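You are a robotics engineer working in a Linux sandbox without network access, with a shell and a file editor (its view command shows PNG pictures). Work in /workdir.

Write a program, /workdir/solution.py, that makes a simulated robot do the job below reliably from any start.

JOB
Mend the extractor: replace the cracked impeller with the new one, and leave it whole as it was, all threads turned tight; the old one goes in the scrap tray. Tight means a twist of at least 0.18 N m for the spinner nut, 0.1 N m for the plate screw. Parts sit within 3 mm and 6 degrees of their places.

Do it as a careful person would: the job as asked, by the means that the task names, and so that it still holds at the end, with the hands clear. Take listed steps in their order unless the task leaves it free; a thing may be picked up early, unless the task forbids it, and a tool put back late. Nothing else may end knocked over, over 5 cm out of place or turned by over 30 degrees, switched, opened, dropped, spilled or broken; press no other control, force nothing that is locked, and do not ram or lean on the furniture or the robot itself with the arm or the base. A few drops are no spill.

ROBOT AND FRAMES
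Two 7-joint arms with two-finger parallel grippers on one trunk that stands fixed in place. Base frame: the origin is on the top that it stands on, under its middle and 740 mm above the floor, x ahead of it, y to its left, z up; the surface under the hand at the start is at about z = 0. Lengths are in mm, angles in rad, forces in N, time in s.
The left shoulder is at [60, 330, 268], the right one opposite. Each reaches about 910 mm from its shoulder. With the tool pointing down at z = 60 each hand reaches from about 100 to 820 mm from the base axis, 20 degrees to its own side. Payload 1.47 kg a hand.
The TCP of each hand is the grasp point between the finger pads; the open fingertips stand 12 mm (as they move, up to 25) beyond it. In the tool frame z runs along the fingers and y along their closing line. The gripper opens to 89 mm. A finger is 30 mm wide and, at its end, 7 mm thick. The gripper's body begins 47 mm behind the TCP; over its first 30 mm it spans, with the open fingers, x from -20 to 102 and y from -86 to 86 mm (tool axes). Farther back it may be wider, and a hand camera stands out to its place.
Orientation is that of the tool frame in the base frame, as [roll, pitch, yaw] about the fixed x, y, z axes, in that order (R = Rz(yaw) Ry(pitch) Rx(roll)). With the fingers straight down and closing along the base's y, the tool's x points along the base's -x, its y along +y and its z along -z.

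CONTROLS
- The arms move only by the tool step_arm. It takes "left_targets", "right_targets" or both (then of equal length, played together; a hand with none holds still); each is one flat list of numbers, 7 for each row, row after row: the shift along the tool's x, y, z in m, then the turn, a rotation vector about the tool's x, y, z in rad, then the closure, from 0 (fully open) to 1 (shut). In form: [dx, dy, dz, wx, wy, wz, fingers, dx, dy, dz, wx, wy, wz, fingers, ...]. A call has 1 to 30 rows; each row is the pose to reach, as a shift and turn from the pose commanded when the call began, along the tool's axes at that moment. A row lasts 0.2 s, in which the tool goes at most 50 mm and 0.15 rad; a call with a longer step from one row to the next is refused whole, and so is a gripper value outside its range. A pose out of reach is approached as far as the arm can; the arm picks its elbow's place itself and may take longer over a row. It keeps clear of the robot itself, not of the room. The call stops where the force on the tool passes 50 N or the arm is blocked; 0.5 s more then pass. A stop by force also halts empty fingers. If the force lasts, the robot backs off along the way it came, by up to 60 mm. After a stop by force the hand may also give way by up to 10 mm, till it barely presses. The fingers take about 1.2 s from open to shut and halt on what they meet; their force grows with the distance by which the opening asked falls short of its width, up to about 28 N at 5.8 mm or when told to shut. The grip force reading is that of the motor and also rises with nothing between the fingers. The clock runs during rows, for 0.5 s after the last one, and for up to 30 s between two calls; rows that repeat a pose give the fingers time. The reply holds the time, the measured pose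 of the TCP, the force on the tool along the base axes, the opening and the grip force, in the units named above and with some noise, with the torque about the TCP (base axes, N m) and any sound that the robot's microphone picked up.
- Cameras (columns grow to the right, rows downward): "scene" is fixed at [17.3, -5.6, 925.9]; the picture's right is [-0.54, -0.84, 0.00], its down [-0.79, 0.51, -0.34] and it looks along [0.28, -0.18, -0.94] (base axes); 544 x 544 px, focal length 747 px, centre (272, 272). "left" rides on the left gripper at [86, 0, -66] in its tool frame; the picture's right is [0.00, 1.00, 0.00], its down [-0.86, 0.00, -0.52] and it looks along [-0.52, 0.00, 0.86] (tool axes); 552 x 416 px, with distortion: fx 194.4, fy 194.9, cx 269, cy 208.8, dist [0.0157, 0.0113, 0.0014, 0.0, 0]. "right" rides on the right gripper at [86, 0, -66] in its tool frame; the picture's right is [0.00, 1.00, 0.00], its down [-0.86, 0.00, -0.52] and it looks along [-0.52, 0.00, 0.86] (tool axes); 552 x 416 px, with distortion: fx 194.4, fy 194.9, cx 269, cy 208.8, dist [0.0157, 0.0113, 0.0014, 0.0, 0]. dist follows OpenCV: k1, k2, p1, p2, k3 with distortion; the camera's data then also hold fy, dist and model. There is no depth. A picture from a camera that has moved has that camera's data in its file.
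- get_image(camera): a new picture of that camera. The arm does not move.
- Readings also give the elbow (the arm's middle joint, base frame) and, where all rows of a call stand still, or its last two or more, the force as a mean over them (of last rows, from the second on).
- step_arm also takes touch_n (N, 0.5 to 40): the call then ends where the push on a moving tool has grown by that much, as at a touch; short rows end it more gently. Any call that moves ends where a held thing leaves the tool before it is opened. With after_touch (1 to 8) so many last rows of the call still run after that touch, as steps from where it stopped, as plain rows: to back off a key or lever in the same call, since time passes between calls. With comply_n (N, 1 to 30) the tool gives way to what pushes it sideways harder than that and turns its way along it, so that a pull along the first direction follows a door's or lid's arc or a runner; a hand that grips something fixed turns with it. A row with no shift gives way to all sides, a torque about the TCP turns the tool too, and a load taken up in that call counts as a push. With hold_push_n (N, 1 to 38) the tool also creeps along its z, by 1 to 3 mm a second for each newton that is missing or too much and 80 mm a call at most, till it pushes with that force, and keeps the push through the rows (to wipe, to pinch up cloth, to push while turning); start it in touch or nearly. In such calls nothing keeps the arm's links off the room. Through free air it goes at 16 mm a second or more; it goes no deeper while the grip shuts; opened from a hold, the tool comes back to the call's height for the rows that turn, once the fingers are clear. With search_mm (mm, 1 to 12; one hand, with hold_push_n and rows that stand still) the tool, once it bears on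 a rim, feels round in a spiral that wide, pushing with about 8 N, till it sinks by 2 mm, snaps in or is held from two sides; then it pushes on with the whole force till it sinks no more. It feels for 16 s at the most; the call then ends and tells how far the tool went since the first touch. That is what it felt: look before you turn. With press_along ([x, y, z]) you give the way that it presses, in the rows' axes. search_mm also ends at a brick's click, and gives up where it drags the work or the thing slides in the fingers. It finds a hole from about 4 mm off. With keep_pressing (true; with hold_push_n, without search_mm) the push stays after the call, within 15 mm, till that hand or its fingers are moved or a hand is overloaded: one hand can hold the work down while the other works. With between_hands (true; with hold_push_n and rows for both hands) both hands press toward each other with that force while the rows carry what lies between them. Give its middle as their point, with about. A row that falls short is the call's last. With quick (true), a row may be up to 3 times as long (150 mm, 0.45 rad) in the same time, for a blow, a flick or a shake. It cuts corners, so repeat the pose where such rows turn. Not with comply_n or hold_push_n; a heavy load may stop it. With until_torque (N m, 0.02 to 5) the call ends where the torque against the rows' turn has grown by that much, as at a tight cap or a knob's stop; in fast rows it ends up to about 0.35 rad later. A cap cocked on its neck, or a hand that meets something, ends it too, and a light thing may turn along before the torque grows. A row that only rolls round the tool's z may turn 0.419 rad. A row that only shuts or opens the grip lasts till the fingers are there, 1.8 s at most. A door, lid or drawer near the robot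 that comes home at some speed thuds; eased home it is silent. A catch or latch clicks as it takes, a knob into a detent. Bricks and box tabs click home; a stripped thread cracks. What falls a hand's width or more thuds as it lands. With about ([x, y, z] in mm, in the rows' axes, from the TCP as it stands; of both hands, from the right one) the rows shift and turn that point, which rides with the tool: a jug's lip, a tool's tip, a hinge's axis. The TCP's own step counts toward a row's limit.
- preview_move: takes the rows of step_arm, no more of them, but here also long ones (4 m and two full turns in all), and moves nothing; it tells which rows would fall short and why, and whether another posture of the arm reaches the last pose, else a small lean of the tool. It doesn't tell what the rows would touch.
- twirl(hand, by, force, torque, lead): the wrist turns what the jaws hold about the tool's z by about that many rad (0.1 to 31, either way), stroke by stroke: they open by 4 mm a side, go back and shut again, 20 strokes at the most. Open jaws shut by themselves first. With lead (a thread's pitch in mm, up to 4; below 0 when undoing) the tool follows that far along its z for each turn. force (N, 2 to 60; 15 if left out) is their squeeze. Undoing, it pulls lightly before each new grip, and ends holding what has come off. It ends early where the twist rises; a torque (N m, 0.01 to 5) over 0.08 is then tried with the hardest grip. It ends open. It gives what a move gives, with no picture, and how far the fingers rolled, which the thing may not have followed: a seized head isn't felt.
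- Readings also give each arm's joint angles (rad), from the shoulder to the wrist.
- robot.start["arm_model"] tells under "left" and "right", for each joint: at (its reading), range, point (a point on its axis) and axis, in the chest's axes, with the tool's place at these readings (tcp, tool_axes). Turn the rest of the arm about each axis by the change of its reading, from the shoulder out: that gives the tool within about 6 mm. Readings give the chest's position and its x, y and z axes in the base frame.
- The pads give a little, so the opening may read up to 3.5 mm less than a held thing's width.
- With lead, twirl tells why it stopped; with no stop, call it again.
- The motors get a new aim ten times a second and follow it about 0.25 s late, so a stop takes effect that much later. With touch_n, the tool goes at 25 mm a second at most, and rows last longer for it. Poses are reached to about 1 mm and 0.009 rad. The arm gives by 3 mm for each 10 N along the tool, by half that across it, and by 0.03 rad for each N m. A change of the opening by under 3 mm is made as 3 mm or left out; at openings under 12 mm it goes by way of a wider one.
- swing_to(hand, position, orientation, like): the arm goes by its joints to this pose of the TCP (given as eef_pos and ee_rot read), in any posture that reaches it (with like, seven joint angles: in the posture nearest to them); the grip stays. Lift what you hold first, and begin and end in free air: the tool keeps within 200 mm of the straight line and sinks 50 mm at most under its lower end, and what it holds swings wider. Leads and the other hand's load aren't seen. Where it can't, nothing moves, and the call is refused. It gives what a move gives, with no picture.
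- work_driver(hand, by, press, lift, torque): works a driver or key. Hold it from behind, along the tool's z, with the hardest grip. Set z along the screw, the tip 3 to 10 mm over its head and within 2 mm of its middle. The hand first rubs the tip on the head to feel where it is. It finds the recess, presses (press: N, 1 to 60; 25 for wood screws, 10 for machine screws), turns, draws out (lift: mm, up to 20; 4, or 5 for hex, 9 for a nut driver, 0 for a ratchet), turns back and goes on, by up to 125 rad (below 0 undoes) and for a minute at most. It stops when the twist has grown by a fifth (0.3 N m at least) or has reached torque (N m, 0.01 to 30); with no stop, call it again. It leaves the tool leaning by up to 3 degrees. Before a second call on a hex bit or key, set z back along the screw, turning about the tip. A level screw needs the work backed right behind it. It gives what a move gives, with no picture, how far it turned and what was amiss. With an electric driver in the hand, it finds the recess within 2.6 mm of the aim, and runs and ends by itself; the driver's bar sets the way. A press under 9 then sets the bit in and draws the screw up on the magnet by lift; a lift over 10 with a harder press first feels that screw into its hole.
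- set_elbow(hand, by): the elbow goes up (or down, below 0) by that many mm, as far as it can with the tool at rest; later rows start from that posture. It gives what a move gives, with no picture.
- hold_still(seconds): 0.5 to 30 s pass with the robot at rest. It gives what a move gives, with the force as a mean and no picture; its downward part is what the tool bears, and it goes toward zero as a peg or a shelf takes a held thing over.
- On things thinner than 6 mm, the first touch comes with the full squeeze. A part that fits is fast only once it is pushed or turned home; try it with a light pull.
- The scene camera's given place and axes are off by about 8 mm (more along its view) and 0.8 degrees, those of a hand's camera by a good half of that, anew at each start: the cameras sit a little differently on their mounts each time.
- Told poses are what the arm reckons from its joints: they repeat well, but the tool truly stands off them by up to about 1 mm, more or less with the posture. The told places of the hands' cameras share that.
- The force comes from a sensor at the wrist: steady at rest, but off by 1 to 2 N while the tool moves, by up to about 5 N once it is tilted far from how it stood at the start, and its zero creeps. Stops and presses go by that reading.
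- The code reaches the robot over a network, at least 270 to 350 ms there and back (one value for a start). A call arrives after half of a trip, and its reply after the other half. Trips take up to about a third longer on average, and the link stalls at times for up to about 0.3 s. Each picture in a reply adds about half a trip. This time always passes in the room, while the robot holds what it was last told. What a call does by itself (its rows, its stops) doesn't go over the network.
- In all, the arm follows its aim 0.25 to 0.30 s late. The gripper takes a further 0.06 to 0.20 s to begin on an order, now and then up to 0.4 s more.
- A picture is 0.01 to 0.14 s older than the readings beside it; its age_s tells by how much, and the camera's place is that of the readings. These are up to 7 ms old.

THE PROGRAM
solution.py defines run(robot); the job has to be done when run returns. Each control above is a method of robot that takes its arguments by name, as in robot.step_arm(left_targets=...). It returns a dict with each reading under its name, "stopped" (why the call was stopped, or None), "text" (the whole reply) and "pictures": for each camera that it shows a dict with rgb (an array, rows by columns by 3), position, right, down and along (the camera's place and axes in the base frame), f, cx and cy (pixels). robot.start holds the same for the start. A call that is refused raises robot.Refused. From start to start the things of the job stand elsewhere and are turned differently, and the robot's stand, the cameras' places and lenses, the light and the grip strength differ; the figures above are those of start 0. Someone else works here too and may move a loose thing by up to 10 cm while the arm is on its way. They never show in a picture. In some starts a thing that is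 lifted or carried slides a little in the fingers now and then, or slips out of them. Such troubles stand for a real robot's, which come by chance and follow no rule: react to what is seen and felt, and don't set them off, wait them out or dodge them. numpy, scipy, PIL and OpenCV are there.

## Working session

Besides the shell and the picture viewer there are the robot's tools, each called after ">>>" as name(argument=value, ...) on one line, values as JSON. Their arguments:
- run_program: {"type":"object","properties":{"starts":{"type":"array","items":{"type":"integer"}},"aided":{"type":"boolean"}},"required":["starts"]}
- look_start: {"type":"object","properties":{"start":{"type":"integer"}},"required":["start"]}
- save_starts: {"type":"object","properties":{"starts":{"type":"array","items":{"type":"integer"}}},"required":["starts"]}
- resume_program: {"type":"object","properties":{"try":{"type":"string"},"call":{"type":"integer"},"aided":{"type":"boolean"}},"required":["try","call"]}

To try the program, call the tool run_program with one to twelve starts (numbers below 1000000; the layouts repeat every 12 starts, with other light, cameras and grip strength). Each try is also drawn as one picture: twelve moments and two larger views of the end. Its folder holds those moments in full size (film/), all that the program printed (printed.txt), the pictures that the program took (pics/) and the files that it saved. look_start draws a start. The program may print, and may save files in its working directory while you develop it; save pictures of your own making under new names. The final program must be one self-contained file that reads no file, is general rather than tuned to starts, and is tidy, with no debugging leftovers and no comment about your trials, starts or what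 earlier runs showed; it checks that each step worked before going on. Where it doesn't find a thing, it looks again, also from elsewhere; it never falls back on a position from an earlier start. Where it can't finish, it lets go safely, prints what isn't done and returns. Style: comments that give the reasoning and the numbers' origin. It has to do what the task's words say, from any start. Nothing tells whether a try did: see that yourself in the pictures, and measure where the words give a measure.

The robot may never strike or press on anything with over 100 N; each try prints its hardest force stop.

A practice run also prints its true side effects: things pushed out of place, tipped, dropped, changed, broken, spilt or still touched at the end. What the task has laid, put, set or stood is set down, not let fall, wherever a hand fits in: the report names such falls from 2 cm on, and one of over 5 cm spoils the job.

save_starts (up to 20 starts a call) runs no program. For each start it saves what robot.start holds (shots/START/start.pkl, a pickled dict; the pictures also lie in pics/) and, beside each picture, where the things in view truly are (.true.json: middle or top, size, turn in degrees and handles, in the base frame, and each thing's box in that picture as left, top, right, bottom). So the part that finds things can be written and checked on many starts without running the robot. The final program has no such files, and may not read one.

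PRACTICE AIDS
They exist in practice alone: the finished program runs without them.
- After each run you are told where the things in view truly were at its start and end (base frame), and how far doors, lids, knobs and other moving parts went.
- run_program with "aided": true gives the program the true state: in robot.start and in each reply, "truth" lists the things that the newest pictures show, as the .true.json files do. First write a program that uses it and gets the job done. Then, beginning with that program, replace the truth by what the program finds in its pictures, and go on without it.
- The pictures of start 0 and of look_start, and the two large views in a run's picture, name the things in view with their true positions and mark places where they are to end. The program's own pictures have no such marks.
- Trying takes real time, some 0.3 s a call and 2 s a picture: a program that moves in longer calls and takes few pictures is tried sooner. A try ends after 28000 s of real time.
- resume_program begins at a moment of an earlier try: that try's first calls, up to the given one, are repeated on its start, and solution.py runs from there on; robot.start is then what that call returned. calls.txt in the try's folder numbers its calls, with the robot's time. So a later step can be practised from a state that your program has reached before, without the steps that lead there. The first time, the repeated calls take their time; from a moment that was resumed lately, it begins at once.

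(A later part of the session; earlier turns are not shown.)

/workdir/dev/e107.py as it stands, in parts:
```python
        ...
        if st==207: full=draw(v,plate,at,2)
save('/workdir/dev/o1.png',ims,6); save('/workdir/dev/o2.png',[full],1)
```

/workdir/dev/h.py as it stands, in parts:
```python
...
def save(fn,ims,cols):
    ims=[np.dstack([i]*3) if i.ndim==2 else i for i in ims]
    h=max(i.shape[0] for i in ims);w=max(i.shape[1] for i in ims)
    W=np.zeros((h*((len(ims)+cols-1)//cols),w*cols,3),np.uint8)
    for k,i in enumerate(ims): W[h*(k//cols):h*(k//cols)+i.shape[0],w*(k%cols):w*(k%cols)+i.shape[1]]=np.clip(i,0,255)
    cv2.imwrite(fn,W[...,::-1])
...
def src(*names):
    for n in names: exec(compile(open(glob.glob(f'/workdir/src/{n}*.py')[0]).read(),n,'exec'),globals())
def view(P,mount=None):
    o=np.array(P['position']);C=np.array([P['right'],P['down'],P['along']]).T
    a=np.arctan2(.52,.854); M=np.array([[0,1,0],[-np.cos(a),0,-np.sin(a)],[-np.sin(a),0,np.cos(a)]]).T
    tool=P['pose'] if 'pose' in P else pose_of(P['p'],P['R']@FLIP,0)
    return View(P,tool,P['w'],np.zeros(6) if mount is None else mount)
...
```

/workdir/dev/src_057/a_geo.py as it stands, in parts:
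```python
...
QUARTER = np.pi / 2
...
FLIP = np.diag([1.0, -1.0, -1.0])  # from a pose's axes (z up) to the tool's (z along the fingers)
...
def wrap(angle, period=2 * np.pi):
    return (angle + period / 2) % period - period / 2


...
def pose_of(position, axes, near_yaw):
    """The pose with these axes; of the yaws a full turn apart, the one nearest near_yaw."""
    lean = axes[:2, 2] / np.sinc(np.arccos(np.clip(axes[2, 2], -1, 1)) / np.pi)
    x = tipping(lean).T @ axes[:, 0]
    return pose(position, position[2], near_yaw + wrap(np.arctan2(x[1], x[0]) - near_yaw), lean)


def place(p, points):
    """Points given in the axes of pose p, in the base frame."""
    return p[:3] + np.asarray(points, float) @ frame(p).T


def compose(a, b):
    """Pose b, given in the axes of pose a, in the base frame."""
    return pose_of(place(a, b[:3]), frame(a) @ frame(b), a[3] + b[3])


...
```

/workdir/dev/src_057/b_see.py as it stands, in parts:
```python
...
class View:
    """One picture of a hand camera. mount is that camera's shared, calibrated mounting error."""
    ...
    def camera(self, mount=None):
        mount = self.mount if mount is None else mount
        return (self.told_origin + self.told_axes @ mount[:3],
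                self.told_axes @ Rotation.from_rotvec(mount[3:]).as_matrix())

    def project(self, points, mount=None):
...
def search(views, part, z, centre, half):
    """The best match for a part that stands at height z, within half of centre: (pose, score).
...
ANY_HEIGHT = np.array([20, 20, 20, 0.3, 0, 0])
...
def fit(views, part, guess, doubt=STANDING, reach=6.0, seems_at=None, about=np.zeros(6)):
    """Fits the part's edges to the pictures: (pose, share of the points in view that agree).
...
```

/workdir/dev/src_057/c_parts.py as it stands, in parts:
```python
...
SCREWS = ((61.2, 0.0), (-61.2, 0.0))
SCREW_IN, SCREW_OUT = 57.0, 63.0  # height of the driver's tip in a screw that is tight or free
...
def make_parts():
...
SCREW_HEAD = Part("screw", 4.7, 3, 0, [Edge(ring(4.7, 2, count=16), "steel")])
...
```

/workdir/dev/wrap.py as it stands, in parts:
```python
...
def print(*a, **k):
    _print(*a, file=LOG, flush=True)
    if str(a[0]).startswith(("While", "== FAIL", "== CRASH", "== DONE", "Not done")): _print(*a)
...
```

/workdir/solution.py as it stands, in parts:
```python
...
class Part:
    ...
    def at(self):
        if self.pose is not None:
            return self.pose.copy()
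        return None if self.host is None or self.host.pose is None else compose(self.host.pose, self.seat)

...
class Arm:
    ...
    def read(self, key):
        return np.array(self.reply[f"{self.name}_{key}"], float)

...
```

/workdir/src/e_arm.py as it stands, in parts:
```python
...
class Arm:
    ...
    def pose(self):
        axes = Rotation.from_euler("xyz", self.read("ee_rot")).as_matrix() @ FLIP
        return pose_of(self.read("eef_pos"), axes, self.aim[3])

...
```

View /workdir/dev/o1.png

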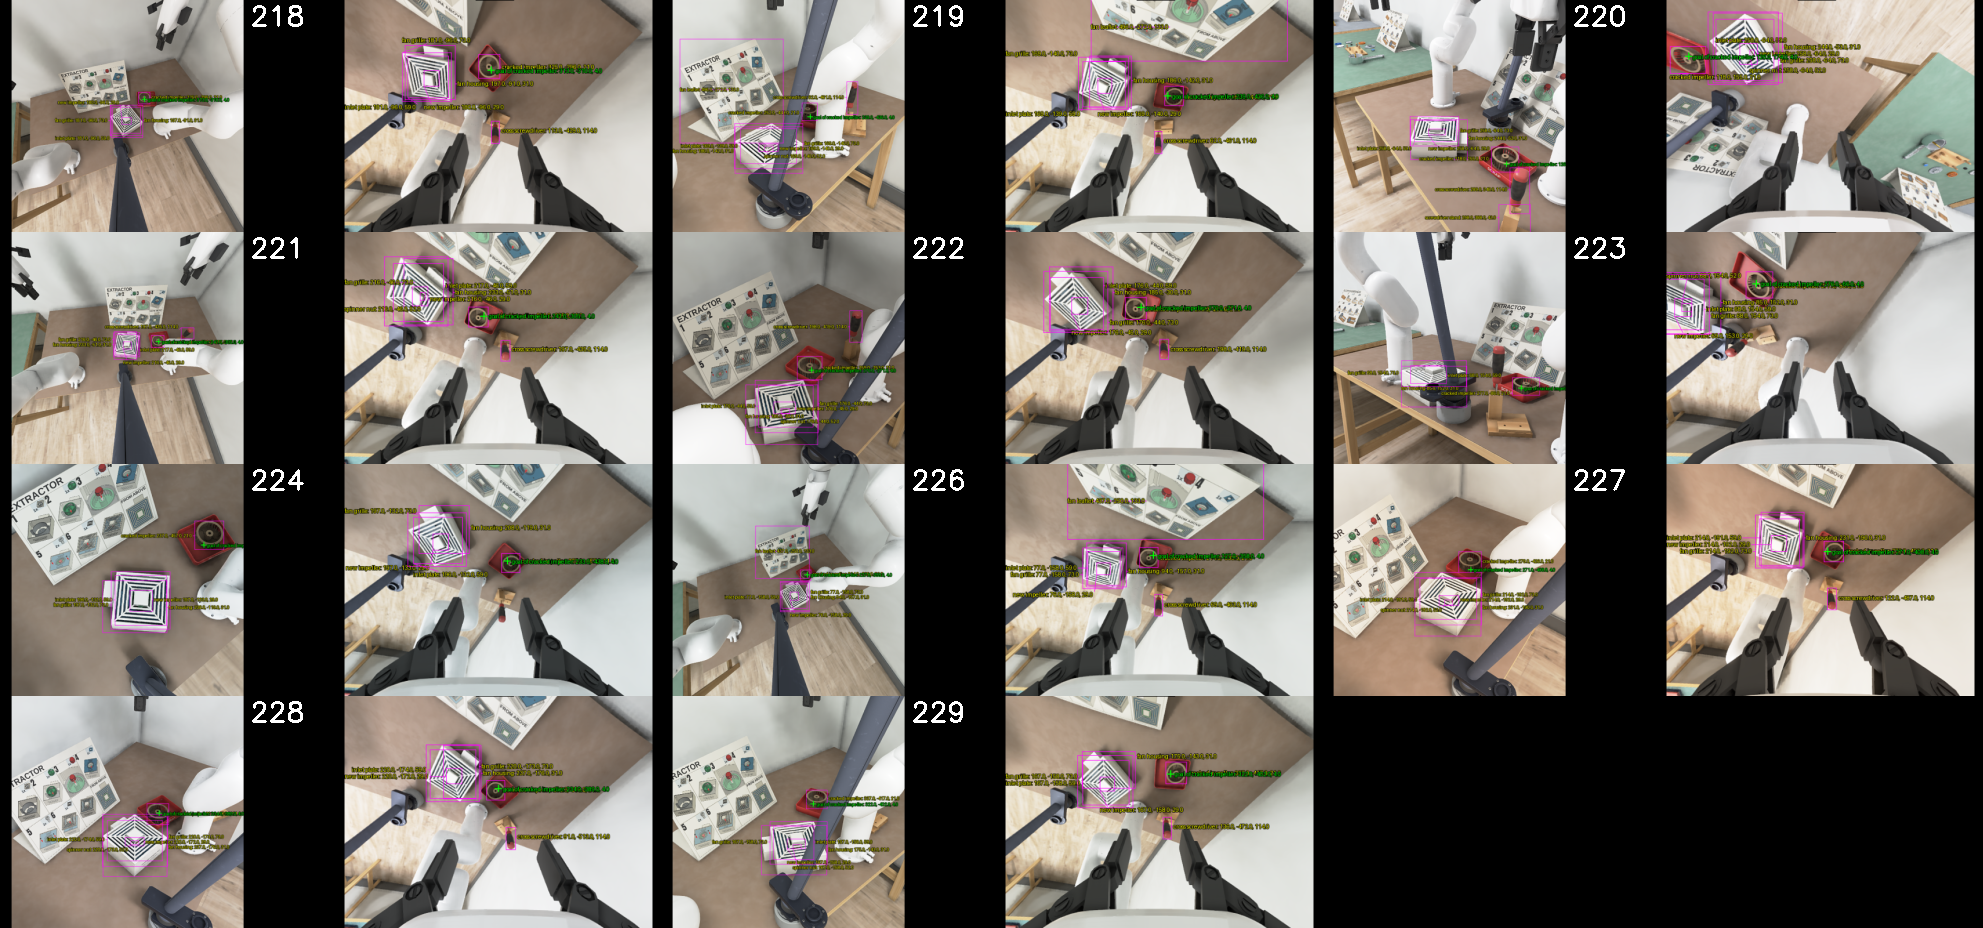

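```bash
cd /workdir && cat > dev/v57b.py <<'E'
import h; from h import *
h.src('a','b','c','d'); from h import *
import os
parts={p.name:p for p in make_parts()}; H=parts['housing']
END={218:(181,-96,-75),219:(169,-140,-95),220:(258,-64,52),221:(216,-46,-107),222:(176,-44,-32),223:(168,114,-96),224:(196,-132,-43),226:(177,-158,-86),227:(214,-192,-85),228:(220,-173,-102),229:(167,-158,-28)}
def load(p):
    P=json.load(open(p[:-4]+'.json')); P['rgb']=cv2.imread(p)[...,::-1].copy()
    C=np.array([P['right'],P['down'],P['along']]).T; a=np.arctan2(.52,.854); M=np.array([[0,1,0],[-np.cos(a),0,-np.sin(a)],[-np.sin(a),0,np.cos(a)]]).T
    U,_,V=np.linalg.svd(C@M.T); R=U@V
    v=View(P,pose_of(np.array(P['position'])-R@[86.4,0,-66.6],R@FLIP,0),89,np.zeros(6)); return v
ims=[]
for st,(x,y,yaw) in END.items():
    pics=sorted(glob.glob(f'/workdir/runs/057_start{st}/pics/*.png'),key=lambda p:int(os.path.basename(p).split('_')[0]))
    i=-6 if st in (223,226) else -4; v=load(pics[i]); g=pose((x,y),0,np.radians(yaw))
    s,_=search([v],H,0,g,40); s[3]=g[3]+wrap(s[3]-g[3],QUARTER); at,sh=fit([v],H,s,ANY_HEIGHT); out=[]
    for k in (0,1):
        home=compose(at,pose(SCREWS[k],SCREW_IN,0)); free=compose(at,pose(SCREWS[k],SCREW_OUT,0))
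        f,s_=max((fit([v],SCREW_HEAD,q,np.array([5,5,0,0,0,0]),5) for q in (home,)),key=lambda r:r[1])
        o=v.camera()[0]; seem=o+(free[:3]-o)*(home[2]+2-o[2])/(free[2]+2-o[2]); d=(seem-home[:3])[:2]
        out.append('off %.1f (a free one: %.1f) share %.2f'%(np.linalg.norm((f-home)[:2]),np.linalg.norm(d),s_))
        c=v.project(place(home,(0,0,2))[None])[0]; im=cv2.resize(cv2.getRectSubPix(v.rgb,(36,36),(float(c[0]),float(c[1]))),None,fx=5,fy=5,interpolation=cv2.INTER_CUBIC)
        im=np.clip(im,0,255).astype(np.uint8); cv2.putText(im,str(st),(2,16),0,.55,(255,255,0),2); ims.append(im)
    print(st,os.path.basename(pics[i]),'housing %.2f'%sh,*out,sep=' | ')
save('/workdir/dev/o2.png',ims,8)
E
python3 dev/v57b.py
```

```text
218 | 870_left.png | housing 1.00 | off 0.5 (a free one: 1.0) share 1.00 | off 0.7 (a free one: 5.0) share 1.00
219 | 956_right.png | housing 1.00 | off 1.1 (a free one: 5.1) share 1.00 | off 0.2 (a free one: 0.9) share 1.00
220 | 705_left.png | housing 1.00 | off 0.7 (a free one: 3.6) share 1.00 | off 0.7 (a free one: 3.4) share 1.00
221 | 781_right.png | housing 1.00 | off 1.3 (a free one: 5.1) share 1.00 | off 0.3 (a free one: 1.0) share 1.00
222 | 721_right.png | housing 1.00 | off 0.8 (a free one: 3.6) share 1.00 | off 0.6 (a free one: 3.6) share 1.00
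223 | 689_left.png | housing 1.00 | off 0.4 (a free one: 1.1) share 1.00 | off 1.3 (a free one: 5.1) share 1.00
224 | 711_right.png | housing 0.94 | off 0.9 (a free one: 5.0) share 1.00 | off 0.3 (a free one: 0.9) share 1.00
226 | 874_left.png | housing 1.00 | off 0.5 (a free one: 0.8) share 1.00 | off 1.0 (a free one: 5.0) share 1.00
227 | 776_right.png | housing 1.00 | off 1.0 (a free one: 5.0) share 1.00 | off 0.2 (a free one: 0.7) share 1.00
228 | 808_right.png | housing 1.00 | off 1.0 (a free one: 3.9) share 1.00 | off 0.6 (a free one: 3.7) share 1.00
229 | 699_left.png | housing 1.00 | off 0.6 (a free one: 0.9) share 1.00 | off 0.5 (a free one: 5.1) share 1.00
```

View /workdir/dev/o2.png

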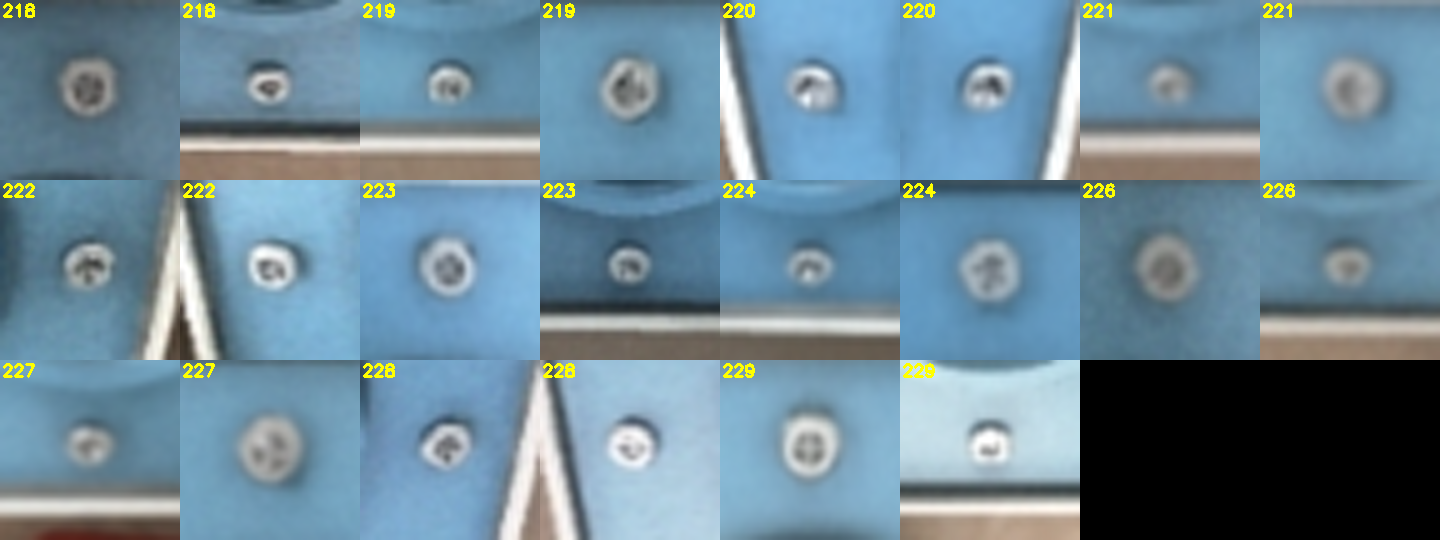

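```bash
cd /workdir && cat > dev/v57c.py <<'E'
exec(open('/workdir/dev/v57b.py').read().split('ims=[]')[0])
nut=parts['nut']
for st in (219,227,221,224):   # 219 and 227: known to be down, for comparison
    x,y,yaw=END[st]; pics=sorted(glob.glob(f'/workdir/runs/057_start{st}/pics/*.png'),key=lambda p:int(os.path.basename(p).split('_')[0]))
    for i in (-4,-3):
        v=load(pics[i]); g=pose((x,y),0,np.radians(yaw)); s,_=search([v],H,0,g,40); s[3]=g[3]+wrap(s[3]-g[3],QUARTER); at,sh=fit([v],H,s,ANY_HEIGHT)
        n,ns=fit([v],nut,compose(at,pose((0,0),nut.home,0)),np.array([0.3,0.3,8,0,0,0]),8)
        sc=[fit([v],SCREW_HEAD,compose(at,pose(SCREWS[k],SCREW_IN+3,0)),np.array([0.5,0.5,8,0,0,0]),5) for k in (0,1)]
        print(st,os.path.basename(pics[i]),'nut z %.1f (home 42, free 50) share %.2f'%(n[2]-at[2],ns),'| screws z',*['%.1f (%.2f)'%(p[2]-at[2],s_) for p,s_ in sc],'(down 57, free 63)')
E
python3 dev/v57c.py; cmp solution.py runs/057_start229/solution.py && echo "solution.py is the file that was tried"
```

```text
219 956_right.png nut z 42.2 (home 42, free 50) share 0.81 | screws z 55.8 (1.00) 56.8 (1.00) (down 57, free 63)
219 962_right.png nut z 41.4 (home 42, free 50) share 0.81 | screws z 55.7 (1.00) 56.7 (1.00) (down 57, free 63)
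227 776_right.png nut z 43.1 (home 42, free 50) share 0.86 | screws z 55.8 (1.00) 58.5 (1.00) (down 57, free 63)
227 778_right.png nut z 45.9 (home 42, free 50) share 0.14 | screws z 63.4 (0.44) 60.0 (0.00) (down 57, free 63)
221 781_right.png nut z 43.7 (home 42, free 50) share 0.72 | screws z 55.7 (1.00) 57.2 (1.00) (down 57, free 63)
221 783_right.png nut z 41.8 (home 42, free 50) share 0.86 | screws z 55.3 (1.00) 56.4 (1.00) (down 57, free 63)
224 711_right.png nut z 43.0 (home 42, free 50) share 0.86 | screws z 56.0 (1.00) 59.2 (1.00) (down 57, free 63)
224 713_right.png nut z 41.6 (home 42, free 50) share 0.86 | screws z 56.1 (0.94) 56.8 (1.00) (down 57, free 63)
solution.py is the file that was tried
```

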